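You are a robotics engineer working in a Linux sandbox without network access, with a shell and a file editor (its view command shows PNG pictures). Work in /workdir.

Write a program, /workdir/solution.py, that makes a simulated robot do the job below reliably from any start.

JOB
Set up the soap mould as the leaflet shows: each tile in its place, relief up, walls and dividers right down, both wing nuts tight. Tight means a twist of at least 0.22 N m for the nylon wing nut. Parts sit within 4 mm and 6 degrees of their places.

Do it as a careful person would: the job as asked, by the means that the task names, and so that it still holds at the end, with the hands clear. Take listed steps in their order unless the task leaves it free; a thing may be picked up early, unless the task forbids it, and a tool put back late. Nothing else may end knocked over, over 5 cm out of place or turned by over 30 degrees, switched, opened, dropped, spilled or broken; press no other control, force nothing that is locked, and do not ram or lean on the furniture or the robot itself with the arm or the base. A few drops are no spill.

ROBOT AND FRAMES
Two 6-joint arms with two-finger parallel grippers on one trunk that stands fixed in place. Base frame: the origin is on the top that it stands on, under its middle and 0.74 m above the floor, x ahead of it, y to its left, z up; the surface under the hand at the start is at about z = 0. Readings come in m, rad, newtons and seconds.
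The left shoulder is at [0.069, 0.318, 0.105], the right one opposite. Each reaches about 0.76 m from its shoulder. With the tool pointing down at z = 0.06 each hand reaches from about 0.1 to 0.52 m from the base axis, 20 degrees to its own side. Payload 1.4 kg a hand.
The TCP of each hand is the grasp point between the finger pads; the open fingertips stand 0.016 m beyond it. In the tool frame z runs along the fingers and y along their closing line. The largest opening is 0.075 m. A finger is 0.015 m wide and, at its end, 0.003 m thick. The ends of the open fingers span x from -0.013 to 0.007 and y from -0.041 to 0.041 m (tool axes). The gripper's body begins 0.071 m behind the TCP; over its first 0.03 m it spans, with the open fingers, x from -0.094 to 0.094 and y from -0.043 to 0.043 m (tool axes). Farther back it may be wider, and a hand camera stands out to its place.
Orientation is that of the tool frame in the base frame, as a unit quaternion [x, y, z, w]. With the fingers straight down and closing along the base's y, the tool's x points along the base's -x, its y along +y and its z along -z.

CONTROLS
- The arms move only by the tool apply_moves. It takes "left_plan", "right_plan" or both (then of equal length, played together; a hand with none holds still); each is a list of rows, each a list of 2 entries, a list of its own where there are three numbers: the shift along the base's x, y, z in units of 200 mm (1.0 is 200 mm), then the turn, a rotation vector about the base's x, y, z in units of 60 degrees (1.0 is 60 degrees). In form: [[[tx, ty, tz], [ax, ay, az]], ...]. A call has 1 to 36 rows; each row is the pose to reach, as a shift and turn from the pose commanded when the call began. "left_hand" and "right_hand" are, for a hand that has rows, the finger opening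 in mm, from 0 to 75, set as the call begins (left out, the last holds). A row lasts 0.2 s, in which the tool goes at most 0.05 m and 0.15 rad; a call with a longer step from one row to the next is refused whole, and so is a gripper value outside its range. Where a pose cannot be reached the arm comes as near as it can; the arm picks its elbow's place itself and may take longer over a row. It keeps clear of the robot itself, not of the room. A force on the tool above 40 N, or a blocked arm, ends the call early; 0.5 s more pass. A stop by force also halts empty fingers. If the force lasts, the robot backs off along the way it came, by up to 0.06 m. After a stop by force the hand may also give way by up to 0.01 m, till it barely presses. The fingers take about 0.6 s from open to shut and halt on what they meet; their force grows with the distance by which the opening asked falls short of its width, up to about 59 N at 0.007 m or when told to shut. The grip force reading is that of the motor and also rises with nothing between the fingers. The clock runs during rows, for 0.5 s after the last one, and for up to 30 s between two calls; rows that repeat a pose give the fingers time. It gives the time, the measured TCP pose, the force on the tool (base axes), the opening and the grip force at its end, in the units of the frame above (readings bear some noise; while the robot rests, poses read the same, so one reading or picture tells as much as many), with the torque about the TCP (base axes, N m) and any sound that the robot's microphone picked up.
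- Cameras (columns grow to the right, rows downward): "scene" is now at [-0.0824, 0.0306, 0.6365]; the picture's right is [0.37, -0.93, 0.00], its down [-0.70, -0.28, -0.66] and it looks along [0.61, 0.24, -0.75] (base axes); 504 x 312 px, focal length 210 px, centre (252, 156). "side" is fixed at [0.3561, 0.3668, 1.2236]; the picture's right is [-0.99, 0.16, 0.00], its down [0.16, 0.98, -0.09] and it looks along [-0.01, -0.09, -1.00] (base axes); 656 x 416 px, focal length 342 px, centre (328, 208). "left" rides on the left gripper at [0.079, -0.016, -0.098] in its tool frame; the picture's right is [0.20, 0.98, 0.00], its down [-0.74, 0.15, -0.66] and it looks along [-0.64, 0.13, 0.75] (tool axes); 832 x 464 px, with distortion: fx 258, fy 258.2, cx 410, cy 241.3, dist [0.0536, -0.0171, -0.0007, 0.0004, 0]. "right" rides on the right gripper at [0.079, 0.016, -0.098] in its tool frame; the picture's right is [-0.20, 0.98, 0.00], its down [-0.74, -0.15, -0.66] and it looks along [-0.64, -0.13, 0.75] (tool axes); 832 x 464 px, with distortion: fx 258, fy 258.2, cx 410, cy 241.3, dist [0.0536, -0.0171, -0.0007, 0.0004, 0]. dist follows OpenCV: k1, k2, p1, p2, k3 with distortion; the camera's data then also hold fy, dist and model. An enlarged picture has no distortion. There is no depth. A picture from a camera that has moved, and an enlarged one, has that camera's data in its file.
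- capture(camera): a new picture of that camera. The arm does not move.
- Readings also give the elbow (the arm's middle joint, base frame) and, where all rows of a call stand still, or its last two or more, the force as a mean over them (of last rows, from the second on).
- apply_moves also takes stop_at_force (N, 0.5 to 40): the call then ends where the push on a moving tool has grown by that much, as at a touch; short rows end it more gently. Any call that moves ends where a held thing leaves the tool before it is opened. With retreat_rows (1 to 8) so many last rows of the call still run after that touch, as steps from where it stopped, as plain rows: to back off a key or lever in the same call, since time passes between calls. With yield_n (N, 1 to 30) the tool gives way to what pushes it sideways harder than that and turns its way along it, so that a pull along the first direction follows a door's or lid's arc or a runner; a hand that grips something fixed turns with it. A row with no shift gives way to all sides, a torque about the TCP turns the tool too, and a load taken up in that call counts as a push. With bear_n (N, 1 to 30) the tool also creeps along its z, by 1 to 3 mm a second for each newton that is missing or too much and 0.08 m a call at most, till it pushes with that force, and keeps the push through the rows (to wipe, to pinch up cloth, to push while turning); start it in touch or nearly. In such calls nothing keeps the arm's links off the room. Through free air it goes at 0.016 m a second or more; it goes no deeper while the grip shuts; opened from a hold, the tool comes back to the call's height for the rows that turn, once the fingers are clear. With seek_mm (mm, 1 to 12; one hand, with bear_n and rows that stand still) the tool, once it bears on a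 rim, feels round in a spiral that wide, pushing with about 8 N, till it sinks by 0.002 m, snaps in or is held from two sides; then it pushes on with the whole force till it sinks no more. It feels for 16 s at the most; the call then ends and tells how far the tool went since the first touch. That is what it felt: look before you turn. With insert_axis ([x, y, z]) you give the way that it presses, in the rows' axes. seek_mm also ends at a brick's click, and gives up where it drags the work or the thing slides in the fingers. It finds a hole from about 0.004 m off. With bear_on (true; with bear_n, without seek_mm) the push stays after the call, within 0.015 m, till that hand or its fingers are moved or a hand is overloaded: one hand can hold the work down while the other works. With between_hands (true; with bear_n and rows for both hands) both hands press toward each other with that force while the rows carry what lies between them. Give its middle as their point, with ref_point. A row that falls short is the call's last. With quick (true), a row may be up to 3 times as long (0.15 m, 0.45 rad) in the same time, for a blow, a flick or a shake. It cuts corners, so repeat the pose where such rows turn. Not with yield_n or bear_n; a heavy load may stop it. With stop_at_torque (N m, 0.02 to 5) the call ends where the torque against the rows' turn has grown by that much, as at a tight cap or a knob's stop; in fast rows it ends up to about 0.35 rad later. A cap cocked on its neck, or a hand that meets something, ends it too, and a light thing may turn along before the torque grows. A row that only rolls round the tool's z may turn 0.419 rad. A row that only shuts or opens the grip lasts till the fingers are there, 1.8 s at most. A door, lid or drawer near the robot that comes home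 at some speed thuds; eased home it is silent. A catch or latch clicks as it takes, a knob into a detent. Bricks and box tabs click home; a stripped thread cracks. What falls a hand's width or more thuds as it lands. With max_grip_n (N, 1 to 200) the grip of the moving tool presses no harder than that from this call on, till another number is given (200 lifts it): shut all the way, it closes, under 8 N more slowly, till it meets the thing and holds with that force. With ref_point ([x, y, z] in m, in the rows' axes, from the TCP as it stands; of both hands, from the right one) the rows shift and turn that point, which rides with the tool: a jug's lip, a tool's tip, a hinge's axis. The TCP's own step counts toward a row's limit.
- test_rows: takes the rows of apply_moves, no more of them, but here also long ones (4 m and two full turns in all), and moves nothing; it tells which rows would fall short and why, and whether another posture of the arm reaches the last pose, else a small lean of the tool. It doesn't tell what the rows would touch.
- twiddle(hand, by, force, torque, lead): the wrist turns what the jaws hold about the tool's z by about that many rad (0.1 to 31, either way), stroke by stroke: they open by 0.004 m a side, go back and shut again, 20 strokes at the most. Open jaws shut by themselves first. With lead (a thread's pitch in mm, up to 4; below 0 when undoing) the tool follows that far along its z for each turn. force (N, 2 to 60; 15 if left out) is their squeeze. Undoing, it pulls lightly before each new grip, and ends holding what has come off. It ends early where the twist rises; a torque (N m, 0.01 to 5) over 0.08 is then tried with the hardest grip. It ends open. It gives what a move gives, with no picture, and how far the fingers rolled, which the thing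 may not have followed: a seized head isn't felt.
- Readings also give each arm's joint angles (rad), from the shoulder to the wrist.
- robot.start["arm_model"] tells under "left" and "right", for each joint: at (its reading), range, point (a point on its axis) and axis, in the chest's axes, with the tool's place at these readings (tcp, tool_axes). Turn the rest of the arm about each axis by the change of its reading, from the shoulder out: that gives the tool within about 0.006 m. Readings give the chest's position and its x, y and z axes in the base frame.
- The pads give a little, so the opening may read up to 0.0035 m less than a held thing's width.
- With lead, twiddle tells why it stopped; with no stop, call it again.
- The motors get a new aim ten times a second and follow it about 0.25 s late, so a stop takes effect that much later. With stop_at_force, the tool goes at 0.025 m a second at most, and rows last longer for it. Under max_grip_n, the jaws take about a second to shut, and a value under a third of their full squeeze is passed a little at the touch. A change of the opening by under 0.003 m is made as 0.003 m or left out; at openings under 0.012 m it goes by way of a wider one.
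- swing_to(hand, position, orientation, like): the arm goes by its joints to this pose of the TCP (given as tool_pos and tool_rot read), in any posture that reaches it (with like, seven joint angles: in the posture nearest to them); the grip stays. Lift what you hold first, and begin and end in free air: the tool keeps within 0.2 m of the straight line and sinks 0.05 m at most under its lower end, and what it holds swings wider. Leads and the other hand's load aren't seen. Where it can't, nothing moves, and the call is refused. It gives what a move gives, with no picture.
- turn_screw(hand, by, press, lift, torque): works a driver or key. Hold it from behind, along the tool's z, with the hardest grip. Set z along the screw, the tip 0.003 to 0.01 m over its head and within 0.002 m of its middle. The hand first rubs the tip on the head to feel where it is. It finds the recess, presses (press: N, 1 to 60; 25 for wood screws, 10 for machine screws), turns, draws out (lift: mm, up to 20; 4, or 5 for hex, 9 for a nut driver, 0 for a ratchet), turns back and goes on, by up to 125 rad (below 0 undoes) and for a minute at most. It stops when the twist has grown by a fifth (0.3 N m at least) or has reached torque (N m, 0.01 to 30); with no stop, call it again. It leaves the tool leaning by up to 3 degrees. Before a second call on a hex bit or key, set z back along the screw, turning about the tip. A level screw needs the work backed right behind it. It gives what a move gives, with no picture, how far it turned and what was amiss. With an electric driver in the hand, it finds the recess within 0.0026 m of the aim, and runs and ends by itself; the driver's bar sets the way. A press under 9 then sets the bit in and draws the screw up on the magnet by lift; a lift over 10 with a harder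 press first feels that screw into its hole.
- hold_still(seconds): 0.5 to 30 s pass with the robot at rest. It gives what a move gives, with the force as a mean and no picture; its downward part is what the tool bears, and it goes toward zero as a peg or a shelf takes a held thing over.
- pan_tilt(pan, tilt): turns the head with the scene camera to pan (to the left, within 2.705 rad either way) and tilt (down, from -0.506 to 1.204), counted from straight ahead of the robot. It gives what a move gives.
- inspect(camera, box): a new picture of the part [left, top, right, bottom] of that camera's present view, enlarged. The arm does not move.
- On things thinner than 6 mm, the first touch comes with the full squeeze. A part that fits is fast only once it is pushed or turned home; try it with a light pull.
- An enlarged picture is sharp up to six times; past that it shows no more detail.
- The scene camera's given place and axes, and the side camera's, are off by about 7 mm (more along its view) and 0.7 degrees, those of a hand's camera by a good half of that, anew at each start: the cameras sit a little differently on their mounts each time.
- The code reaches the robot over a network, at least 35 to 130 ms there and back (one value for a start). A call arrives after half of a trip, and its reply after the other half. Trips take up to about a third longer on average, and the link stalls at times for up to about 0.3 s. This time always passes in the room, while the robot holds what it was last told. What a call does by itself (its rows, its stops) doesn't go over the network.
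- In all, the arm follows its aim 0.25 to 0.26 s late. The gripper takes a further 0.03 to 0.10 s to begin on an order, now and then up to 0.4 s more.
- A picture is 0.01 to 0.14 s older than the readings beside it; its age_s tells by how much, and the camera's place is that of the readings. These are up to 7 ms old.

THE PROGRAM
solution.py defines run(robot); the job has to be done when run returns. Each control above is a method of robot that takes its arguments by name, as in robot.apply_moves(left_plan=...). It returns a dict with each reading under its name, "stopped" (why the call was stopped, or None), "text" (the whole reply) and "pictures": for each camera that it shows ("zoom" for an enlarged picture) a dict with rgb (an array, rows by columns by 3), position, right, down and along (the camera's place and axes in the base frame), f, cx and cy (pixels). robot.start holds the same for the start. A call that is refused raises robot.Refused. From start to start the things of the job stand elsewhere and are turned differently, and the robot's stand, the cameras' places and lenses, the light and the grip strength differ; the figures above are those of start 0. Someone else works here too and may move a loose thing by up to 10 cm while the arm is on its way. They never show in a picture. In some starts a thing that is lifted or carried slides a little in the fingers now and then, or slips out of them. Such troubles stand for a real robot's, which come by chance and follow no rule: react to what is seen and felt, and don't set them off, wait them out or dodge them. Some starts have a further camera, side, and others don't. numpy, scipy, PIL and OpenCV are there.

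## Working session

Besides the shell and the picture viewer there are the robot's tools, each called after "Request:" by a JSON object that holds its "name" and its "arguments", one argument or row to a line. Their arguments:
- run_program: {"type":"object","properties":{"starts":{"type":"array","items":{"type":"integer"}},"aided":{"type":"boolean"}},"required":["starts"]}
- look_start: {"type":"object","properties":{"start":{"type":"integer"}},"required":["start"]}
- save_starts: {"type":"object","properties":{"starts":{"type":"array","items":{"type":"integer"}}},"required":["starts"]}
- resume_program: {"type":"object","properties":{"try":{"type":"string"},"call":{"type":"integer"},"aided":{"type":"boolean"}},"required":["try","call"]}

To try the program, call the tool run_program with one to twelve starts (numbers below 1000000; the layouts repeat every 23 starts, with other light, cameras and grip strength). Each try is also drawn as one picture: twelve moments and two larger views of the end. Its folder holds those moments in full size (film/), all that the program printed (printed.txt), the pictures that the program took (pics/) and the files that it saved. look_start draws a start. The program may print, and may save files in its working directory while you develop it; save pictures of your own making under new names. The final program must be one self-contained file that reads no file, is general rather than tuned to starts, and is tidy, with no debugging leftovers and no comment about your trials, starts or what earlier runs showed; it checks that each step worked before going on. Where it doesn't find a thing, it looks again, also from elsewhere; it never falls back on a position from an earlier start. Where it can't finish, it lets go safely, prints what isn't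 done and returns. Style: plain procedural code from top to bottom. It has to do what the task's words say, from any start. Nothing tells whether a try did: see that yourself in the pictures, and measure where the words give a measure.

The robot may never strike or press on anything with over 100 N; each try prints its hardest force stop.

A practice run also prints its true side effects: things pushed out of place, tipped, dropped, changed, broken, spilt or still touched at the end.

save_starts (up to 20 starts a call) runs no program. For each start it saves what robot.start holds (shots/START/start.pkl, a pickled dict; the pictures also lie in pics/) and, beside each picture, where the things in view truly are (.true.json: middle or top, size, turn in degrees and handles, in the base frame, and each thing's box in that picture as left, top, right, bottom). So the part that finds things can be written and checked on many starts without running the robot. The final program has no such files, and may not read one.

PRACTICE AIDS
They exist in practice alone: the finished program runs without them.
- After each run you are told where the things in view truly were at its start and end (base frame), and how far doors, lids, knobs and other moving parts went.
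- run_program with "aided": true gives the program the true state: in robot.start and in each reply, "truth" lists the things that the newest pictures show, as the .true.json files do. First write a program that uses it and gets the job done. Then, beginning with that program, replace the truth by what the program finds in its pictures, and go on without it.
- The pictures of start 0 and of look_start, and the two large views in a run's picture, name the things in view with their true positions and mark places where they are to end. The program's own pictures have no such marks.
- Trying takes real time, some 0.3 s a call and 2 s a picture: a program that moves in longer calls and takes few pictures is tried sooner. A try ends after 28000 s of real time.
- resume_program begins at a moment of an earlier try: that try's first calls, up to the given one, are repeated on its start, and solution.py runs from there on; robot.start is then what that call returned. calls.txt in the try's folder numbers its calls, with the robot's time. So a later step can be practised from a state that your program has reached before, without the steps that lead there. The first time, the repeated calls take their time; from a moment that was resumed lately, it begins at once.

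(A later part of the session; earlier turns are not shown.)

```bash
cd /workdir; cat src/4_planning.py
```

```text
# ---------------------------------------------------------------- keeping clear of things

def grid(xs, ys, zs, radius):
    return np.array([(x, y, z, radius) for x in xs for y in ys for z in zs], float) / 1000


def finger_balls():
    """Balls (x, y, z, radius) that cover a finger; y counts outward from its pad."""
    balls = []
    for z in (15.5, 13, 10, 7, 4, 1, -2.5, -6, -10):
        back, thickness = -5 - 0.79 * (16 - z), 3.1 + 0.174 * (16 - z)
        balls.append(grid(np.linspace(back + 0.5, 7, int((7 - back) / 5) + 2), (0.8, thickness - 0.5), [z], 0.5))
    for z, back, thickness in ((-16, -30, 9), (-23, -34, 12), (-31, -40, 15), (-39, -48, 19), (-47, -58, 23), (-55, -72, 27)):
        balls.append(grid(np.linspace(back + 3, 5, int((7 - back) / 9) + 2), (3.5, thickness - 3), [z], 4.5))
    return np.vstack(balls)


FINGER_BALLS = finger_balls()
PALM_BALLS = np.vstack([grid(np.linspace(-62, -6, 4), np.linspace(-42, 42, 5), [-80], 17), grid([-86], np.linspace(-42, 42, 5), [-73], 17),
                        grid([-44], [0], (-120, -160, -200, -240), 50), grid((15, 35, 55), (-8, 8), [-122], 16)])
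FOREARM_BALLS, WRIST_BALLS = grid([0], [0], (0, 70, 130, 190, 252), 48), grid((-58, -30, 0), [0], [74], 36)


def hand_balls(arm, opening):
    camera = grid([83], [-16 * SIDE[arm]], [-103], 25)
    return np.vstack([(FINGER_BALLS + [0, opening / 2, 0, 0]) * [1, k, 1, 1] for k in (-1, 1)] + [PALM_BALLS, camera])


def part_balls(kind, in_hand):
    low, high = SHAPES[kind]["box"] * 1000
    balls = grid(*[np.linspace(a, b, int((b - a) / 12) + 2) for a, b in zip(low, high)], 0)
    balls[:, :3] = apply(in_hand, balls[:, :3])
    return balls


def block_at(T, box):
    """An obstacle: the box (low corner, high corner) in the frame T."""
    box = np.asarray(box, float)
    T, half = T @ pose(p=box.mean(0)), (box[1] - box[0]) / 2
    extent = np.abs(T[:3, :3]) @ half
    return T, half, T[:3, 3] - extent, T[:3, 3] + extent


ROBOT_BOXES = ([(pose(ry(-0.31), (-0.006, 0, 0.15)), [[-0.08, -0.035, -0.05], [0, 0.035, 0.55]]),
                (pose(), [[-0.05, -0.04, 0], [0.025, 0.04, 0.115]]), (pose(), [[-0.05, -0.055, 0], [0.055, 0.055, 0.04]])]
               + [(pose(p=arm_foot(arm)), box) for arm in ARMS
                  for box in ([[-0.05, -0.05, 0], [0.06, 0.05, 0.15]], [[-0.04, -0.1, 0], [0.04, 0.1, 0.022]])])
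FINGER_BOXES = np.array([[(-18, 0, 0), (7.5, 6.2, 16)], [(-30.5, 0, -16), (7.5, 9, 0)],
                         [(-45, 0, -36), (8, 19, -16)], [(-74, 0, -60), (8, 29, -36)]]) / 1000
BODY_BOXES = np.array([[(-102, -60, -97), (11, 60, -57)], [(-94, -50, -290), (6, 50, -97)], [(0, -41, -140), (108, 41, -78)]]) / 1000
BENCH, CELL = np.array([[0.03, -0.72], [0.78, 0.92]]), 0.004
UNSEEN = block_at(pose(), [[0.12, -1, 0], [1, 1, 0.085]])


def hand_blocks(T, opening):
    fingers = [np.sort((box + [0, opening / 2, 0]) * [1, k, 1], 0) for box in FINGER_BOXES for k in (-1, 1)]
    return [block_at(T, box) for box in fingers + list(BODY_BOXES)]


def link_blocks(job, arm, q):
    frames = job["stand"][arm] @ links(arm, q + job["joint_error"][arm])
    return [block_at(T, mask["box"]) for T, mask in zip(frames, (LINK_MASK, LINK_MASK, WRIST_MASK))]


def free_of_clutter(clutter, xy):
    """How far each point lies from the bench's edges and from the things on it that are not part of the job."""
    return sample(clutter, (xy - BENCH[0])[..., ::-1] / CELL)


def obstacles(job, without=()):
    stand = pose(p=np.mean([job["stand"][arm][:3, 3] for arm in ARMS], 0))
    blocks = [block_at(stand @ T, box) for T, box in ROBOT_BOXES] + job["walls"] + [UNSEEN] * (not job["calibrated"])
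    for name, T in job["poses"].items():
        if name not in without:
            solid = SHAPES[job["kind"][name]]
            blocks = blocks + [block_at(T, box) for box in (solid["boxes"] if name in ("base", "rack") else [solid["box"]])]
    return {"blocks": blocks, "clutter": job["clutter"]}


def clearance(poses, balls, around, most=0.04, bench=True):
    """For each pose, the least gap between the balls that it carries and the bench or the obstacles."""
    points = balls[:, :3] @ poses[:, :3, :3].transpose(0, 2, 1) + poses[:, None, :3, 3]
    radius, height = np.broadcast_to(balls[:, 3], points.shape[:2]), points[..., 2]
    gap = np.minimum((height - radius).min(1), most) if bench else np.full(len(poses), most)
    if "clutter" in around:
        beside = free_of_clutter(around["clutter"], points[..., :2]) + 0.3 * np.maximum(height - 0.08, 0)
        gap = np.minimum(gap, (np.maximum(beside, height - 0.32) - radius).min(1))
    low, high = (points - radius[..., None]).min(1) - most, (points + radius[..., None]).max(1) + most
    for T, half, block_low, block_high in around.get("blocks", []):
        near = np.nonzero((low < block_high).all(1) & (high > block_low).all(1))[0]
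        if len(near):
            out = np.abs((points[near] - T[:3, 3]) @ T[:3, :3]) - half
            gap[near] = np.minimum(gap[near], (norm(np.maximum(out, 0)) + np.minimum(out.max(2), 0) - radius[near]).min(1))
    return gap


def room_for_arm(job, arm, q, around):
    _, fore, wrist = (job["stand"][arm] @ T for T in links(arm, q + job["joint_error"][arm]))
    return np.minimum(clearance(fore, FOREARM_BALLS, around), clearance(wrist, WRIST_BALLS, around))


def rise(job, arm, q, height):
    """Joint angles that take the tool from q straight up to a height, leaning it where the wrist bends no further."""
    T = tool_for(job, arm, q)
    tools = pose(p=np.outer(np.arange(0, max(height - T[2, 3], 0.001), 0.01), [0, 0, 1])) @ T
    for _ in range(6):
        higher = joints_for(job, arm, tools)[0]
        excess = np.maximum(higher[:, 3:4] - Q_HIGH[3] + 0.03, 0)
        tools[:, :3, :3] = rot(-0.35 * excess * rz(-SIDE[arm] * higher[:, 0])[:, :, 1]) @ tools[:, :3, :3]
    return np.vstack([q, np.clip(higher[1:], Q_LOW + 0.02, Q_HIGH - 0.02)])


def route(job, arm, start, end, balls, around):
    """A list of joint angles from start to end that goes up, across and down again, and the room along it.

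    Each way has a height, how far the arm draws in, and how much of their turn the joints have made at two corners."""
    rng, best = np.random.default_rng(0), None
    ways = [(height, 0, (0, 1)) for height in (0, 0.07, 0.11, 0.15, 0.19, 0.24, 0.3)] + [(0.19, 0.5, (0, 1)), (0.3, 0.9, (0, 1))]
    ways += [(rng.uniform(0.1, 0.28), rng.uniform(0, 0.6), np.sort(rng.random((2, 6)), 0)) for _ in range(40)]
    for n, (height, drawn_in, shares) in enumerate(ways):
        up, down = rise(job, arm, start, height), rise(job, arm, end, height)[::-1]
        corners = np.array([up[-1] + share * (down[0] - up[-1]) for share in (0, *shares, 1)])
        corners[1:3, 1:3] += drawn_in * ([-0.5, 1.9] - corners[1:3, 1:3])
        across = [np.linspace(a, b, int(np.abs(b - a).max() / 0.035) + 2) for a, b in zip(corners, corners[1:])]
        path = np.vstack([up, *across, down])
        tools = tool_for(job, arm, path)
        room = np.minimum(clearance(tools, balls, around), room_for_arm(job, arm, path, around))
        gone = np.r_[0, np.cumsum(norm(np.diff(tools[:, :3, 3], axis=0)) + 0.1 * norm(np.diff(path[:, 3:], axis=0)))]
        wanted = np.minimum(0.02, np.minimum(room[0] - 0.002 + 0.2 * gone, room[-1] - 0.002 + 0.2 * (gone[-1] - gone)))
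        lack = (wanted - room).max()
        if best is None or lack < best[2] - 0.001:
            best = path, room, lack
        if best[2] <= (0.001 if n < 8 else 0.005):
            break
    return best[:2]


# ---------------------------------------------------------------- grasps

def grasps_across(kind, axis, box, anchors, angles, least_area):
    """Tool poses in a part's frame that close along axis on the box (mm), the fingertips at the anchors."""
    box, found = np.array(box, float).reshape(3, 2).T / 1000, []
    pad = np.array([(x, 0, z) for z in np.arange(15, -20, -2.0) for x in np.arange(6.5, -5 - 0.79 * (16 - z), -2.0)]) / 1000
    closing, first = np.eye(3)[axis], np.eye(3)[2 if axis < 2 else 0]
    for sign in (-1, 1):
        for angle in angles:
            along = rot(closing * angle) @ -first
            R = np.c_[np.cross(sign * closing, along), sign * closing, along]
            for anchor in anchors(along):
                T = pose(R, np.array(anchor) / 1000 - R @ [0.001, 0, 0.016])
                touch = apply(T, pad)
                touch = touch[((touch >= box[0]) & (touch <= box[1])).all(1)]
                if len(touch) * 4 >= least_area:
                    lever = touch.mean(0) - middle(kind)
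                    lever[2] *= 0.3
                    span = max(SHAPES[kind]["box"][1] - SHAPES[kind]["box"][0])
                    cost = 100 / min(len(touch) * 4, 330) + (norm(lever) / (0.012 + 0.12 * span)) ** 2
                    found.append((T, box[1, axis] - box[0, axis], cost + 1.5 * (box[1, axis] - box[0, axis] > 0.06)))
    return found


def grasp_table(kind):
    def at(xs, ys, zs):
        return lambda along: [(x, y, z) for x in xs for y in ys for z in zs]

    def on_wings(along):
        (y, z), (way_y, way_z) = np.abs(along[1:]), np.sign(along[1:])
        if z > 0.88:
            return [[0, 0, 15.5] + 7.5 * along]
        return [(0, way_y * (6.3 - 6.2 * z), 15.5 + way_z * 6.2 * y * min(1, 2 * z))]

    def on_edges(xs, reach):
        return lambda along: [(x, np.sign(along[1]) * (reach - 6.3 * abs(along[0])), 25) for x in xs]

    angles = np.radians(np.arange(0, 360, 7.5 if kind == "nut" else 10))
    if kind in TILES:
        box = (-33.5, 33.5, -23.5, 23.5, 0, 13)
        ways = [(1, box, at((-18, 0, 18), [0], (3.8, 6.5, 9.2)), 70), (0, box, at([0], (-10, 0, 10), (3.8, 6.5, 9.2)), 70)]
    elif kind == "wall":
        box = (-140, 140, -7, 7, 0, 50)
        ways = [(1, box, at((-85, -60, -18, 0, 18, 60, 85), [0], [25]), 150), (2, box, on_edges((-128, -100, -70, -35, 0, 35, 70, 100, 128), 4.5), 90)]
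    elif kind == "block":
        box = (-15, 15, -51, 51, 0, 50)
        ways = [(0, box, at([0], (-30, -15, 0, 15, 30), (18, 25, 32)), 150), (2, box, at((-3, 3), (-36, -20, 20, 36), [25]), 150)]
    elif kind == "long divider":
        box = (-111.5, 111.5, -2, 2, 0, 50)
        ways = [(1, box, at((-70, -12, 0, 12, 70), [0], (18, 25, 32)), 150), (2, box, on_edges((-100, -80, -58, -12, 12, 58, 80, 100), 1.2), 20)]
    elif kind == "short divider":
        box = (-55.5, 55.5, -2, 2, 0, 50)
        ways = [(1, box, at((-36, -28, -20, -12, 12, 20, 28, 36), [0], (18, 27, 34)), 150), (2, box, on_edges((-46, -32, -18, 18, 32, 46), 1.2), 20)]
    elif kind == "cleat":
        box = (-15, 15, -78, 78, 10, 24)
        ways = [(0, box, at([0], (-60, -40, -20, 0, 20, 40, 60), (13, 16, 19)), 90), (2, box, at((-5, 5), (-45, -20, 20, 45), [17]), 120)]
    else:
        ways = [(0, (-19, 19, -7, 7, 10, 21), on_wings, 20)]
    found = [g for axis, box, anchors, area in ways for g in grasps_across(kind, axis, box, anchors, angles, area)]
    tools, widths, costs = (np.array(column) for column in zip(*found))
    body = np.vstack([PALM_BALLS] + [hand_balls(arm, 0)[-1:] for arm in ARMS])
    free = clearance(tools, body, {"blocks": [block_at(pose(), SHAPES[kind]["box"])]}, bench=False) > 0.001
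    upright = np.max([-(turn @ tools)[:, 2, 2] for turn in alike(kind)], 0) > 0.75
    return {"tool": tools[free], "width": widths[free], "cost": costs[free], "upright": upright[free]}


GRASPS = {kind: grasp_table(kind) for kind in ENTRY}
BACK_OFF = shift(0, 0, -0.045)


def grasp_at(kind, a, index):
    return {"arm": ARMS[a], "index": index, "tool": GRASPS[kind]["tool"][index], "width": GRASPS[kind]["width"][index]}


def room_for_hand(arm, tools, width, around):
    """The least gap that the hand, open by width, keeps on its way in to each tool pose."""
    return np.min([clearance(tools @ shift(0, 0, -back), hand_balls(arm, width), around, 0.012, False) for back in (0, 0.02, 0.045)], 0)


def jaws_for(arm, T, width, around):
    """How wide to open around a part: about halfway to its neighbours."""
    return min(width + np.clip(room_for_hand(arm, T[None], width, around)[0] * 1.5, 0.003, 0.018), 0.075)


def reach_cost(job, arm, tools, lift):
    """What it costs an arm to work at these tool poses and above them; infinite where it cannot."""
    margin = np.min([joints_for(job, arm, T)[1] for T in (tools, shift(0, 0, lift) @ tools, tools @ shift(0, 0, -0.025))], 0)
    lean = np.arccos(np.clip(-tools[..., 2, 2], -1, 1))
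    return np.where((margin > 0.025) & (lean < 1.1), 0.1 / np.clip(margin + 0.02, 0.01, 0.3) + (lean / 0.6) ** 2, np.inf)


def roll_of(T):
    return np.arctan(T[2, 0] / T[2, 1])


def as_gripped(kind, T):
    """The pose that a part's grasps go by. A lying nut may have rolled onto a wing; the hand follows that slope only a little."""
    if not lies_flat(kind, T):
        return T
    return pose(T[:3, :3] @ rz(-0.7 * roll_of(T)), np.r_[T[:2, 3], 0.0075 + 0.007 * abs(roll_of(T))])


def grasp_costs(job, name, T, around, seat=False, only=None):
    """The cost of each grasp (arms by grasps) for taking or leaving a part at the pose T."""
    kind = job["kind"][name]
    table = GRASPS[kind]
    tools = as_gripped(kind, T) @ table["tool"]
    costs = np.array([reach_cost(job, arm, tools, ENTRY[kind] + 0.008 if seat else 0.025) for arm in ARMS]) + table["cost"] / 2
    if only is not None:
        costs[~only] = np.inf
    for row, arm in zip(costs, ARMS):
        for width in np.unique(table["width"][np.isfinite(row)]):
            k = np.nonzero(np.isfinite(row) & (table["width"] == width))[0]
            room, over_bench = room_for_hand(arm, tools[k], width, around), clearance(tools[k], hand_balls(arm, width), {}, 0.004)
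            room = np.minimum(room, room_for_arm(job, arm, joints_for(job, arm, tools[k])[0], around) - 0.006)
            cramped = (1 if seat else 3) * (1 - room / 0.012) ** 2 + 2 * np.maximum(1 - room / 0.0015, 0) + 0.4 * (1 - over_bench / 0.004) ** 2
            row[k] += np.where(np.minimum(room, over_bench) > 0.0002, cramped, np.inf)
    return costs


def spots_for(kind, rests, around):
    """Free places on the bench for a part: its poses when let go, its poses at rest, and how cramped each place is.

    rests holds pairs of turns, as let go and as at rest."""
    places = [(x, y) for x in np.arange(0.14, 0.53, 0.035) for y in np.arange(-0.48, 0.6, 0.04)]
    shifts, spots = pose(p=np.c_[places, np.zeros(len(places))]), []
    balls = part_balls(kind, pose())
    for yaw in np.arange(12) * np.pi / 6:
        for held, rest in rests:
            held, rest = (shifts @ resting(kind, rz(yaw) @ R) for R in (held, rest))
            room = clearance(rest, balls, around, bench=False)
            spots += [(held[k], rest[k], 2 * (1 - room[k] / 0.04) ** 2) for k in np.nonzero(room > 0.014)[0]]
    spots = [spots[k] for k in np.random.default_rng(0).permutation(len(spots))[:900]]
    return [np.array(column) for column in zip(*spots)]


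def seat_costs(job, name, seat, around):
    """The poses in which a part fits a seat, and for each the costs of leaving it there."""
    kind = job["kind"][name]
    turns = [pose(rz(a)) for a in np.arange(12) * np.pi / 6] if kind == "nut" else alike(kind)
    goals = [job["poses"]["base"] @ seat @ turn for turn in turns]
    return goals, np.array([grasp_costs(job, name, goal, around, seat=True) for goal in goals])


def shunned(job, kind):
    """An extra cost for each grasp (arms by grasps) that is much like one which has failed."""
    tools = GRASPS[kind]["tool"]
    costs = np.zeros((len(ARMS), len(tools)))
    for failed in job["failed"].get(kind, []):
        gap = norm(tools[:, :3, 3] - failed["tool"][:3, 3]) / 0.03 + norm((tools[:, :3, :3] - failed["tool"][:3, :3]).reshape(-1, 9))
        costs[ARMS.index(failed["arm"])] += 2 * np.maximum(1 - gap, 0)
    return costs


# ---------------------------------------------------------------- planning a move
# A plan names a part, a grasp and the part's goal. There it goes into a seat, to the other hand's next grasp, or onto the bench.

def plan_by_way_of_bench(job, name, taking, leaving, around):
    """The first of several moves that bring a part to its seat with new grips in between, or None."""
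    kind = job["kind"][name]
    table, rests = GRASPS[kind], [(np.eye(3), np.eye(3))]
    if kind == "nut":
        rests = [(rx(a), np.eye(3)) for a in np.radians([-15, 0, 15])] + [(rx(np.pi / 2),) * 2]
    spots = spots_for(kind, [[R @ turn[:3, :3] for R in pair] for pair in rests for turn in alike(kind)], around)
    if not spots or kind in DIVIDERS:
        return None
    held, rest, cramped = spots
    useful = [np.argsort(row)[:min(np.isfinite(row).sum(), 25)] for row in np.vstack([taking, leaving])]
    common = np.argsort(table["cost"] + 9 * ~table["upright"] * (kind != "nut") + np.random.default_rng(0).random(len(table["cost"])))
    for more, most_moves in ((0, 2), (200, 4)):
        k = np.unique(np.concatenate(useful + [common[:more]]))
        put, take = (np.vstack([bench_costs(job, kind, poses[n:n + 100], k) for n in range(0, len(poses), 100)]) for poses in (held, rest))
        to_go = leaving[:, k]
        for _ in range(1, most_moves):
            onward = take + to_go
            total = (taking[:, k] + put).min((1, 2)) + onward.min((1, 2)) + cramped
            best = {"cost": np.inf}
            for n in np.argsort(total)[:40]:
                if best["cost"] <= total[n] + 1.0:
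                    break
                only = np.zeros(taking.shape, bool)
                only[:, k] = np.isfinite(onward[n])
                after = (grasp_costs(job, name, rest[n], around, only=only)[:, k] + to_go).min()
                first = taking + grasp_costs(job, name, held[n], around, only=np.isfinite(taking))
                if first.min() + after + cramped[n] < best["cost"]:
                    grasp = grasp_at(kind, *np.unravel_index(first.argmin(), first.shape))
                    best = {"name": name, "grasp": grasp, "goal": held[n], "cost": first.min() + after + cramped[n]}
            if "name" in best:
                return best
            to_go = (put + (onward.min((1, 2)) + cramped)[:, None, None]).min(0)
    return None


def bench_costs(job, kind, poses, k):
    """The costs (poses by arms by grasps) of the grasps k for a part on the bench, as if nothing stood near it."""
    tools, over_bench = np.array([as_gripped(kind, T) for T in poses])[:, None] @ GRASPS[kind]["tool"][k], {}
    tilts = [tuple(np.round(T[2], 4)) for T in poses]
    for tilt, row in zip(tilts, tools):
        if tilt not in over_bench:
            over_bench[tilt] = np.where(clearance(row, hand_balls("left", 0.05), {}) > 0.0002, GRASPS[kind]["cost"][k] / 2, np.inf)
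    return np.stack([reach_cost(job, arm, tools, 0.025) + [over_bench[tilt] for tilt in tilts] for arm in ARMS], 1)


HAND_OVER_GAP, HAND_OVER_BACK = 0.02, 0.07


def room_between_hands(kind, given, k):
    """How near two hands come when one, with each of the grasps k, takes a part from the other's grasp."""
    tools, widths, room = GRASPS[kind]["tool"][k], GRASPS[kind]["width"][k], np.full(len(k), 0.03)
    for width in np.unique(widths):
        n = widths == width
        for back in shift(0, 0, 0), shift(0, 0, -HAND_OVER_BACK / 2), shift(0, 0, -HAND_OVER_BACK):
            coming = clearance(tools[n] @ back, hand_balls(other_arm(given["arm"]), min(width + HAND_OVER_GAP, 0.075)),
                               {"blocks": hand_blocks(given["tool"], given["width"])}, 0.03, False)
            going = clearance(inv(tools[n]) @ given["tool"] @ back, hand_balls(given["arm"], min(given["width"] + HAND_OVER_GAP, 0.075)),
                              {"blocks": hand_blocks(pose(), width)}, 0.03, False)
            room[n] = np.min([room[n], coming, going], 0)
    return room


def margin_to_meet(job, arm, tools):
    return np.minimum(joints_for(job, arm, tools)[1], joints_for(job, arm, tools @ shift(0, 0, -HAND_OVER_BACK))[1])


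def room_to_meet(job, tools, around):
    """The least gap that both arms, with their tools at these poses or drawn back, keep from all else and from each other's links."""
    room = []
    for arm in ARMS:
        other, poses = other_arm(arm), np.array([tools[arm], tools[arm] @ shift(0, 0, -HAND_OVER_BACK)])
        near = dict(around, blocks=around["blocks"] + link_blocks(job, other, joints_for(job, other, tools[other])[0]))
        room += [clearance(poses, hand_balls(arm, 0.06), near), room_for_arm(job, arm, joints_for(job, arm, poses)[0], near)]
    return np.min(room)


def plan_by_way_of_other_hand(job, name, taking, leaving, around):
    """A move that passes a part from hand to hand in the air, so that it can be turned any way; or None."""
    kind, rng = job["kind"][name], np.random.default_rng(job["setbacks"])
    table, options = GRASPS[kind], []
    onward = np.minimum(leaving, np.where(table["upright"], 12 + table["cost"], np.inf))
    airborne = pose(Rotation.random(12000, rng).as_matrix(), rng.uniform((0.18, -0.25, 0.08), (0.46, 0.3, 0.26), (12000, 3)))
    reached = [airborne[margin_to_meet(job, arm, airborne) > 0.12] for arm in ARMS]
    for flat in np.argsort((taking + 2.5 * rng.random(taking.shape)).ravel())[:min(np.isfinite(taking).sum(), 20)]:
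        a, g = np.unravel_index(flat, taking.shape)
        given = grasp_at(kind, a, g)
        k = np.argsort(onward[1 - a] + rng.random(len(onward[0])))[:min(np.isfinite(onward[1 - a]).sum(), 160)]
        room = room_between_hands(kind, given, k)
        k, room = k[room > 0.007][:40], room[room > 0.007][:40]
        goals = reached[a] @ inv(given["tool"])
        margin = np.minimum(margin_to_meet(job, ARMS[1 - a], goals[:, None] @ table["tool"][k]), margin_to_meet(job, ARMS[a], reached[a])[:, None])
        centre = goals[:, :3, :3] @ middle(kind) + goals[:, :3, 3]
        over_mould = np.clip(1.6 - norm(apply(inv(job["poses"]["base"]), centre)[:, :2] / [0.2, 0.12]), 0, 1)
        cost = np.where(margin > 0.08, 0.3 / np.clip(margin, 0.01, 0.4), np.inf) + (12 * centre[:, 2] + 2 * over_mould)[:, None]
        cost += taking[a, g] + onward[1 - a, k] + 3 * (1 - room / 0.03) ** 2
        best = np.unravel_index(np.argsort(cost.ravel())[:min(np.isfinite(cost).sum(), 60)], cost.shape)
        options += [{"name": name, "grasp": given, "goal": goals[n], "next grasp": grasp_at(kind, 1 - a, k[m]), "cost": cost[n, m]} for n, m in zip(*best)]
    for plan in sorted(options, key=lambda plan: plan["cost"]):
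        tools = {grasp["arm"]: plan["goal"] @ grasp["tool"] for grasp in (plan["grasp"], plan["next grasp"])}
        if clearance(plan["goal"][None], part_balls(kind, pose()), around)[0] > 0.025 and room_to_meet(job, tools, around) > 0.022:
            return plan
    return None


def rough_grasp(job, name):
    """Any grip that gets hold of a part, askew if need be: for one that lies too far off or too awkwardly. None if there is none."""
    kind, T, rng, n = job["kind"][name], job["poses"][name], np.random.default_rng(job["setbacks"]), 30000
    half = np.ptp(SHAPES[kind]["box"], axis=0) / 2
    narrow = T[:3, :3].T[half < 0.035]
    closing = np.vstack([rng.choice(np.vstack([narrow, -narrow]), n // 3), rz(rng.uniform(0, 2 * np.pi, n - n // 3))[:, 1]])
    down = closing * closing[:, 2:] - [0, 0, 1] + 1e-9
    along = np.einsum("nij,nj->ni", rot(closing * rng.uniform(-1.1, 1.1, (n, 1))), down / norm(down)[:, None])
    tips, across = rng.uniform(-1, 1, (n, 3)) * np.maximum(0.8 * half, half - 0.006), closing @ T[:3, :3] + 1e-9
    ends = np.sort([(-half - tips) / across, (half - tips) / across], 0)
    tips = apply(T, middle(kind) + tips + across * (ends[0].max(1) + ends[1].min(1))[:, None] / 2)
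    R = np.stack([np.cross(closing, along), closing, along], -1)
    tools = pose(R, tips - R @ [0.001, 0, 0.016])
    skew = np.arccos(np.minimum(np.abs(closing @ narrow.T).max(1), 1))
    fitness = (skew / 0.4) ** 2 + (norm(tips - 0.008 * along - apply(T, middle(kind))) / (0.005 + 0.25 * half.max())) ** 2
    fitness[tips[:, 2] < 0.0015 + 0.0063 * np.abs(R[:, 2, 0])] = np.inf
    around, best = obstacles(job), {"cost": np.inf}
    for arm in ARMS:
        costs = fitness + reach_cost(job, arm, tools, 0.025)
        k = np.argsort(costs)[:min(np.isfinite(costs).sum(), 500)]
        for width in (0.025, 0.045, 0.06, 0.075) if len(k) else ():
            room = np.minimum(room_for_hand(arm, tools[k], width, around), room_for_arm(job, arm, joints_for(job, arm, tools[k])[0], around))
            clear = (room > 0.001) & (clearance(tools[k], hand_balls(arm, width), {}) > 0.0003)
            cost = np.where(clear, costs[k] + 5 * (1 - np.minimum(room / 0.006, 1)) ** 2, np.inf)
            if cost.min() < best["cost"]:
                tool = inv(as_gripped(kind, T)) @ tools[k[cost.argmin()]]
                best = {"arm": arm, "index": None, "tool": tool, "width": width - 0.003, "cost": cost.min()}
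    return best if "arm" in best else None


def plan_aside(job, name, grasp):
    """A move that lays a part at a free place within easy reach, if possible much as it is turned now; or None."""
    kind, T, arm, around = job["kind"][name], job["poses"][name], grasp["arm"], obstacles(job, [name])
    level = levelled(kind, T)[0][:3, :3]
    choices = [[(level, level), (T[:3, :3], level)]] + [[(R @ turn[:3, :3],) * 2 for turn in alike(kind)] for R in rest_turns(kind)]
    for held, rest, cramped in filter(None, (spots_for(kind, rests, around) for rests in choices)):
        tools = np.array([as_gripped(kind, goal) for goal in held]) @ grasp["tool"]
        centre, let_go_at = (poses[:, :3, :3] @ middle(kind) + poses[:, :3, 3] for poses in (rest, held))
        cost = reach_cost(job, arm, tools, 0.025) + 2 * cramped + 20 * (let_go_at - centre)[:, 2]
        cost += 4 * norm(centre - T[:3, 3]) + 40 * np.maximum(np.abs(norm(centre - arm_foot(arm)) - 0.3) - 0.06, 0)
        cost[clearance(tools, hand_balls(arm, grasp["width"]), {}) < -0.003] = np.inf
        for k in np.argsort(cost)[:np.isfinite(cost).sum()]:
            q = joints_for(job, arm, tools[k:k + 1])[0]
            if min(room_for_hand(arm, tools[k:k + 1], 0.075, around)[0], room_for_arm(job, arm, q, around)[0]) > 0.008:
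                return {"name": name, "grasp": grasp, "goal": held[k], "cost": cost[k], "rough": True}
    return None


def plan_move(job, names, seats):
    """The best next move for one of the named parts toward one of the seats (kind, pose on the base), or None."""
    options, known, held = [], {}, job["held"]
    for name in names:
        kind, around = job["kind"][name], obstacles(job, [name])
        taking = shunned(job, kind) + (np.inf if held else grasp_costs(job, name, job["poses"][name], around))
        if held and held["index"] is not None and held["setbacks"] < 2:
            taking[ARMS.index(held["arm"]), held["index"]] = 0
        for n in [n for n, (other, _) in enumerate(seats) if other == kind]:
            known[n] = known.get(n) or seat_costs(job, name, seats[n][1], around)
            goals, leaving = known[n]
            total = taking + leaving
            k, a, g = np.unravel_index(total.argmin(), total.shape)
            plan = {"name": name, "grasp": grasp_at(kind, a, g), "goal": goals[k], "seat": seats[n][1], "cost": total.min()}
            options.append((plan, taking, leaving.min(0) + shunned(job, kind), around))
    options = [option for option in options if np.isfinite(option[1].min() + option[2].min())]
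    options.sort(key=lambda option: (option[0]["cost"], option[1].min() + option[2].min()))
    for plan, taking, leaving, around in options:
        detour = plan["cost"] > 9 and plan_by_way_of_bench(job, plan["name"], taking, leaving, around)
        if detour and detour["cost"] / 2 + 2 < plan["cost"]:
            return detour
        if np.isfinite(plan["cost"]):
            return plan
    for plan, taking, leaving, around in options:
        plan = plan_by_way_of_other_hand(job, plan["name"], taking, leaving, around)
        if plan:
            return plan
    for name in names:
        grasp = held or rough_grasp(job, name)
        plan = grasp and plan_aside(job, name, grasp)
        if plan:
            return plan
    return None
```

```bash
cd /workdir; cat src/5_motion.py src/9_nuts.py
```

```text
# ---------------------------------------------------------------- moving

OUT_OF_REACH = "out of reach"


class Setback(Exception):
    """A step did not work; the message says what was seen or felt."""


def note(job, reply):
    job["now"].update(reply)
    return reply


def read_pose(job, arm):
    return pose(Rotation.from_quat(job["now"][arm + "_tool_rot"]).as_matrix(), job["now"][arm + "_tool_pos"])


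def joints(job, arm):
    return inverse(arm, read_pose(job, arm))[0]


def tool(job, arm):
    return tool_for(job, arm, joints(job, arm))


def opening(job, arm):
    return job["now"][arm + "_opening"]


def aim(job, arm):
    """Where the tool was last told to go."""
    return tool_for(job, arm, job["command"][arm])


def rows_between(arm, a, b):
    """Joint angles that lead from a to b in steps that a row can take."""
    d = offset(forward(arm, b), forward(arm, a))
    steps = np.linspace(a, b, int(max(norm(d[:3]) / 0.044, norm(d[3:]) / 0.135, np.abs(b - a).max() / 0.3)) + 2)
    return [b] if len(steps) == 2 else [q for pair in zip(steps, steps[1:]) for q in rows_between(arm, *pair)]


def play(job, arm, path, jaws=None, **options):
    """Sends the arm through a list of joint angles, a row each. Gives the reason if it was stopped or fell short."""
    path = [job["command"][arm]] + [np.clip(q, Q_LOW + 0.005, Q_HIGH - 0.005) for q in path]
    rows = path[:1] + [q for pair in zip(path, path[1:]) for q in rows_between(arm, *pair)]
    if jaws is not None:
        options[arm + "_hand"] = float(np.clip(jaws * 1000, 0, 75))
    for first in range(0, len(rows) - 1, 36):
        poses = forward(arm, rows[first:first + 37])
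        plan = [(offset(T, poses[0]) / np.repeat([0.2, np.pi / 3], 3)).reshape(2, 3).tolist() for T in poses[1:]]
        stopped = note(job, job["robot"].apply_moves(**{arm + "_plan": plan}, **options))["stopped"]
        if OUT_OF_REACH in job["now"]["text"] and np.abs(joints(job, arm) - rows[first + len(plan)]).max() > 0.12:
            stopped = stopped or OUT_OF_REACH
        job["command"][arm] = joints(job, arm) if stopped else rows[first + len(plan)]
        if stopped or OUT_OF_REACH in job["now"]["text"]:
            job["adrift"].add(arm)
        held = job["held"]
        if held and held["arm"] == arm:
            job["poses"][held["name"]] = tool(job, arm) @ held["in_hand"]
            if opening(job, arm) < held["least opening"]:
                job["held"] = None
                job["doubted"].add(held["name"])
                raise Setback(f"the {job['kind'][held['name']]} slipped out of the fingers")
        if stopped:
            return stopped
    return None


def line(start, end, step):
    d = offset(end, start)
    n = int(max(norm(d[:3]), 0.2 * norm(d[3:])) / step - 1e-6) + 1
    return [nudged(start, d * k / n) for k in range(1, n + 1)]


def glide(job, arm, targets, step=0.015, **options):
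    """Moves the tool along straight lines through the targets."""
    corners = [aim(job, arm)] + list(targets)
    poses = [T for a, b in zip(corners, corners[1:]) for T in line(a, b, step)]
    return play(job, arm, joints_for(job, arm, np.array(poses))[0], **options)


def set_jaws(job, arm, width, force=200):
    play(job, arm, [job["command"][arm]], jaws=width, max_grip_n=force)


def lag(job, arm):
    """How far the aim lies beyond the tool, which weight and friction hold back."""
    limit = np.repeat([0.016, 0.08], 3)
    return np.clip(offset(aim(job, arm), tool(job, arm)), -limit, limit)


def reach(job, arm, target, **options):
    return glide(job, arm, [nudged(target, lag(job, arm))], **options)


def move_by(job, arm, x=0.0, y=0.0, z=0.0, **options):
    return glide(job, arm, [shift(x, y, z) @ aim(job, arm)], **options)


def line_up(job, arm, target, points, within, way=(0, 0, -1), trim=None):
    """Comes at the target along way, again and again, till the points that ride with the tool land within so much."""
    trim, way, forces = lag(job, arm) if trim is None else trim, np.array(way, float), []
    for n in range(9):
        near = nudged(target, trim)
        stopped = glide(job, arm, [pose(p=-0.009 * way) @ near, near], step=0.006)
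        forces.append(np.array(job["now"][arm + "_force"]))
        if stopped or norm(forces[-1] - forces[0]) > 10:
            raise Setback(f"the {arm} hand meets something while lining up")
        error = offset(target, tool(job, arm))
        misses = error[:3] + np.cross(error[3:], points - target[:3, 3])
        if norm(np.cross(misses, way)).max() < within * (1 + 0.12 * n) and abs(error[:3] @ way) < 0.003:
            break
        trim = trim + error * (0.8 if n < 2 else 0.5)
    job["hanging"] = {"force": job["now"][arm + "_force"][2], "lag": lag(job, arm)}


def bearing_force(job, arm):
    """How much harder the tool is pushed up than when it last hung free."""
    return job["now"][arm + "_force"][2] - job["hanging"]["force"]


def lower(job, arm, target, press=4.0):
    """Lowers the tool to the target, pressing lightly where it hangs back. Gives how far above it ends."""
    for n in range(6):
        error = offset(target, tool(job, arm))
        if n and (error[2] > -0.001 or bearing_force(job, arm) > press or lag(job, arm)[2] < -0.0155):
            break
        down = max(error[2] - 0.0005, -0.004) if n else error[2]
        if glide(job, arm, [nudged(aim(job, arm), np.r_[error[:2] / 2, down, error[3:] / 2])], step=0.005, stop_at_force=20):
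            break
    return tool(job, arm)[2, 3] - target[2, 3]


def ease_off(job, arm, lean=(0, 0, 0)):
    """Takes the load off the tool, but for a light push the way of lean."""
    glide(job, arm, [shift(0, 0, 0.001) @ pose(p=lean) @ tool(job, arm)])


def holds(job, arm):
    return job["held"] is not None and job["held"]["arm"] == arm


def travel(job, arm, q, jaws=None):
    """Takes the arm to the joint angles q, over and around what is on the bench. An idle other arm is put to rest first."""
    other, held = other_arm(arm), job["held"]
    if not holds(job, other) and np.abs(q - Q_REST).max() > 0.01:
        rest(job, other)
    job["out"].add(arm)
    job["joint_error"][arm] = job["calibration"][arm]
    balls, around = hand_balls(arm, opening(job, arm)), obstacles(job, [held["name"]] if holds(job, arm) else [])
    if holds(job, arm):
        balls = np.vstack([balls, part_balls(job["kind"][held["name"]], held["in_hand"])])
    if other in job["out"]:
        around["blocks"] = around["blocks"] + hand_blocks(tool(job, other), opening(job, other)) + link_blocks(job, other, joints(job, other))
    path, room = route(job, arm, job["command"][arm], q, balls, around)
    tools = tool_for(job, arm, path)
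    turn = np.abs(np.diff(path, axis=0)).max(1)
    gone = np.maximum(norm(np.diff(tools[:, :3, 3], axis=0)), 0.3 * turn) / np.clip(room[1:], 0.012, 0.036)
    time = np.r_[0, np.cumsum(gone + 1e-6)]
    rows = np.array([np.interp(np.linspace(0, time[-1], int(time[-1]) + 2)[1:], time, angles) for angles in path.T]).T
    stopped = play(job, arm, list(rows) + [q], jaws=jaws)
    if stopped:
        raise Setback(f"the {arm} arm was stopped on its way: {stopped}")
    if arm in job["adrift"] and room[-1] > 0.008:
        T = forward(arm, q)
        try:
            note(job, job["robot"].swing_to(hand=arm, position=T[:3, 3].tolist(), orientation=Rotation.from_matrix(T[:3, :3]).as_quat().tolist(),
                                            like=np.insert(q, 2, 0).tolist()))
            job["adrift"].discard(arm)
        except job["robot"].Refused:
            pass


def travel_to(job, arm, T, jaws=None):
    job["joint_error"][arm] = job["calibration"][arm]
    travel(job, arm, np.clip(joints_for(job, arm, T)[0], Q_LOW + 0.01, Q_HIGH - 0.01), jaws)


def rest(job, arm):
    if arm in job["out"]:
        travel(job, arm, Q_REST)
        job["out"].discard(arm)


# ---------------------------------------------------------------- screwing a nut down

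# Half open, the fingers straddle the nut's hub and push both wings round; wide open, they clear the wings.
STRADDLE, CLEAR_OF_WINGS = 0.019, 0.062
STROKE, WING_LAG, RAISED, PRESSED = np.radians(200), 0.56, 0.009, 0.003
TIGHT = 0.36


def stroke_poses(stroke, yaws):
    R = stroke["lean"] @ rz(yaws) @ DOWN
    return pose(R, stroke["centre"] - R @ [-0.002, -0.001, 0.016])


def plan_stroke(job, name):
    """The arm, its lean and its first and last heading for a stroke to the right about the nut's stud."""
    around, yaws, options = obstacles(job, [name]), np.arange(72) * np.pi / 36, []
    centre = apply(job["poses"]["base"], np.r_[job["placed"][name][:2, 3], (CLEAT_TOP + 6.5) / 1000])
    for arm in ARMS:
        for lean in [np.zeros(3)] + [rz(way * np.pi / 4) @ [size, 0, 0] for size in (0.07, 0.14, 0.2) for way in range(8)]:
            stroke = {"arm": arm, "centre": centre, "lean": rot(lean), "trim": np.zeros(6), "idle": [0.08], "snug": False}
            tools = stroke_poses(stroke, yaws)
            q, margin = joints_for(job, arm, tools)
            room = clearance(shift(0, 0, RAISED) @ tools, hand_balls(arm, CLEAR_OF_WINGS), around)
            margin = np.minimum(margin, 20 * np.minimum(room, room_for_arm(job, arm, q, around)))
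            worst = np.min([np.roll(margin, k) for k in range(round(STROKE / yaws[1]) + 1)], 0)
            merit, first = min(worst.max(), 0.14) - 0.25 * norm(lean), yaws[worst.argmax()]
            tried = sum(arm == other["arm"] and norm(rotvec(other["lean"]) - lean) < 0.1 for other in job["failed"].get("stroke", []))
            options += [(merit - 0.2 * tried, dict(stroke, first=first, last=first - STROKE))] * int(merit > -0.15)
    if not options:
        raise Setback("no hand has room to turn the wing nut")
    return best_of(options)[1]


def stroke_yaw(job, stroke):
    """The hand's present heading, counted on from the middle of the stroke."""
    middle_yaw = (stroke["first"] + stroke["last"]) / 2
    return middle_yaw + heading(rz(-middle_yaw) @ stroke["lean"].T @ aim(job, stroke["arm"])[:3, :3] @ DOWN)


def sweep(job, stroke, yaw, jaws=None, lift=0.0, **options):
    """Turns the hand about the stud to a heading, once the jaws are as asked. Shortens the stroke where the arm falls short."""
    arm, start = stroke["arm"], stroke_yaw(job, stroke)
    yaws = np.linspace(start, yaw, int(abs(yaw - start) / 0.13) + 2)
    path = list(joints_for(job, arm, pose(p=stroke["trim"][:3] + [0, 0, lift]) @ stroke_poses(stroke, yaws))[0])
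    stopped = play(job, arm, [job["command"][arm]] * (0 if jaws is None else 4) + path, jaws, **options)
    if stopped != OUT_OF_REACH:
        return stopped
    end = "last" if yaw < start else "first"
    stroke[end] = stroke_yaw(job, stroke) + 0.05 * np.sign(start - yaw)
    if stroke["first"] - stroke["last"] < 1.8:
        job["failed"].setdefault("stroke", []).append(stroke)
        raise Setback(f"the {arm} hand has too little room to turn the wing nut")
    return sweep(job, stroke, stroke[end], lift=lift)


def open_up(job, stroke):
    """Takes the fingers off the wings, and opens them wide only where a leaning hand's lower tip misses the cleat."""
    sweep(job, stroke, stroke_yaw(job, stroke), STRADDLE + 0.012, RAISED)
    set_jaws(job, stroke["arm"], CLEAR_OF_WINGS)


def on_stud(job, seat, height, yaw):
    """The pose of a nut on the stud of a seat, so high over the cleat."""
    return pose(rz(yaw), apply(job["poses"]["base"], np.r_[seat[:2, 3], CLEAT_TOP / 1000 + height]))


def read_nut(job, arm, name):
    """Fits where the hand is, and how far the nut has turned and sunk on its stud. Gives its height over the cleat."""
    view = look(job, arm, outline(job, name, margin=0.02))
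    scene, before = scene_now(job)
    others = [other for other in mould(job) if other != name]
    priors = [prior(arm, None, before[arm], 3, 0.5)] + [belief(job, other, before) for other in others[1:]]
    for spread in (0, 3, 8):
        poses = search([view], scene, before, [arm], set(others), spread, spread / 10, before[name]) if spread else before
        result, tries = fit([view], scene, poses, priors, set(others)), []
        for turn, height in [(turn, height) for turn in (0, 0.8, -0.8, 1.6) for height in (0.0015, 0.005)]:
            if turn == 0 or best_of(tries)[0] < 0.8:
                poses = dict(result["poses"], **{name: on_stud(job, job["placed"][name], height, heading(before[name]) + turn)})
                poses = search([view], scene, poses, [name], {name}, (0.3, 0.3, 1.2), (0.5, 0.5, 15))
                alone = fit([view], scene, poses, [belief(job, name, poses)], {name}, (4, 3), 3.0)
                tries.append((shows(job, alone, name), alone))
        merit, alone = best_of(tries)
        if min(merit, total_share(result, others)) > 0.6 - 0.1 * (spread == 8):
            adopt(job, alone, others + [name], arm)
            return (inv(job["poses"]["base"]) @ job["poses"][name])[2, 3] - CLEAT_TOP / 1000
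    raise Setback("the wing nut is not seen on its stud")


def turn_nut(job, stroke, snug):
    """Takes the nut round to the stroke's end, in small steps once it is snug. Gives True as soon as it is tight."""
    arm, jaws, press = stroke["arm"], STRADDLE, PRESSED
    for _ in range(40):
        if snug:
            yaw = stroke_yaw(job, stroke)
            press = np.clip(press + (tool(job, arm) - stroke_poses(stroke, yaw))[2, 3] / 2, 0, 0.012)
            stopped = sweep(job, stroke, max(yaw - 0.13 * (jaws is None), stroke["last"]), jaws, -press)
        else:
            stopped = sweep(job, stroke, stroke["last"], jaws, -press, stop_at_torque=0.2)
        torque, jaws = job["now"][arm + "_wrist_torque"][2], None
        twist = torque - np.median(stroke["idle"])
        if norm(offset(aim(job, arm), tool(job, arm))[:2] - stroke["trim"][:2]) > 0.013:
            raise Setback("the fingers have slid off the wing nut")
        if twist > TIGHT and (job["now"][arm + "_finger_force"] > 6 or twist > TIGHT + 0.2):
            return True
        if stroke_yaw(job, stroke) < stroke["last"] + 0.02:
            break
        snug |= "torque" in (stopped or "")
    stroke["snug"] = twist > 0.13
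    stroke["idle"] += [torque] * (not stroke["snug"])
    return False


def screw_down(job, name):
    """Turns a nut that sits on its stud, stroke by stroke, till it is tight on the cleat."""
    stroke = plan_stroke(job, name)
    arm = stroke["arm"]
    travel_to(job, arm, shift(0, 0, 0.03) @ stroke_poses(stroke, stroke["first"]), CLEAR_OF_WINGS)
    job["doubted"].add(name)
    height = read_nut(job, arm, name)
    job["doubted"].remove(name)
    stroke["trim"] = lag(job, arm)
    for n in range(24):
        behind = (heading(job["poses"][name]) - stroke["first"]) % np.pi
        sweep(job, stroke, stroke["first"] + (behind - np.pi) * (behind > (1.75 if n else 0.6)), lift=RAISED if n else 0.03)
        start = stroke_poses(stroke, stroke_yaw(job, stroke))
        start[2, 3] += abs(start[2, 1]) * CLEAR_OF_WINGS / 2
        line_up(job, arm, start, stroke["centre"][None], 0.0015, trim=stroke["trim"] if n else None)
        stroke["trim"] = lag(job, arm)
        tight = turn_nut(job, stroke, stroke["snug"] or height < 0.0013)
        job["poses"][name] = pose(rz(heading(tool(job, arm)) + WING_LAG), job["poses"][name][:3, 3])
        open_up(job, stroke)
        if tight:
            height = min(height, read_nut(job, arm, name))
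            if height < 0.0025:
                job["tight"].add(name)
                break
            sweep(job, stroke, stroke["first"], STRADDLE)
            open_up(job, stroke)
        sweep(job, stroke, stroke["first"], lift=RAISED)
        height = read_nut(job, arm, name)
    move_by(job, arm, z=0.04)
    if name not in job["tight"]:
        raise Setback("the wing nut does not go down to the cleat")
```

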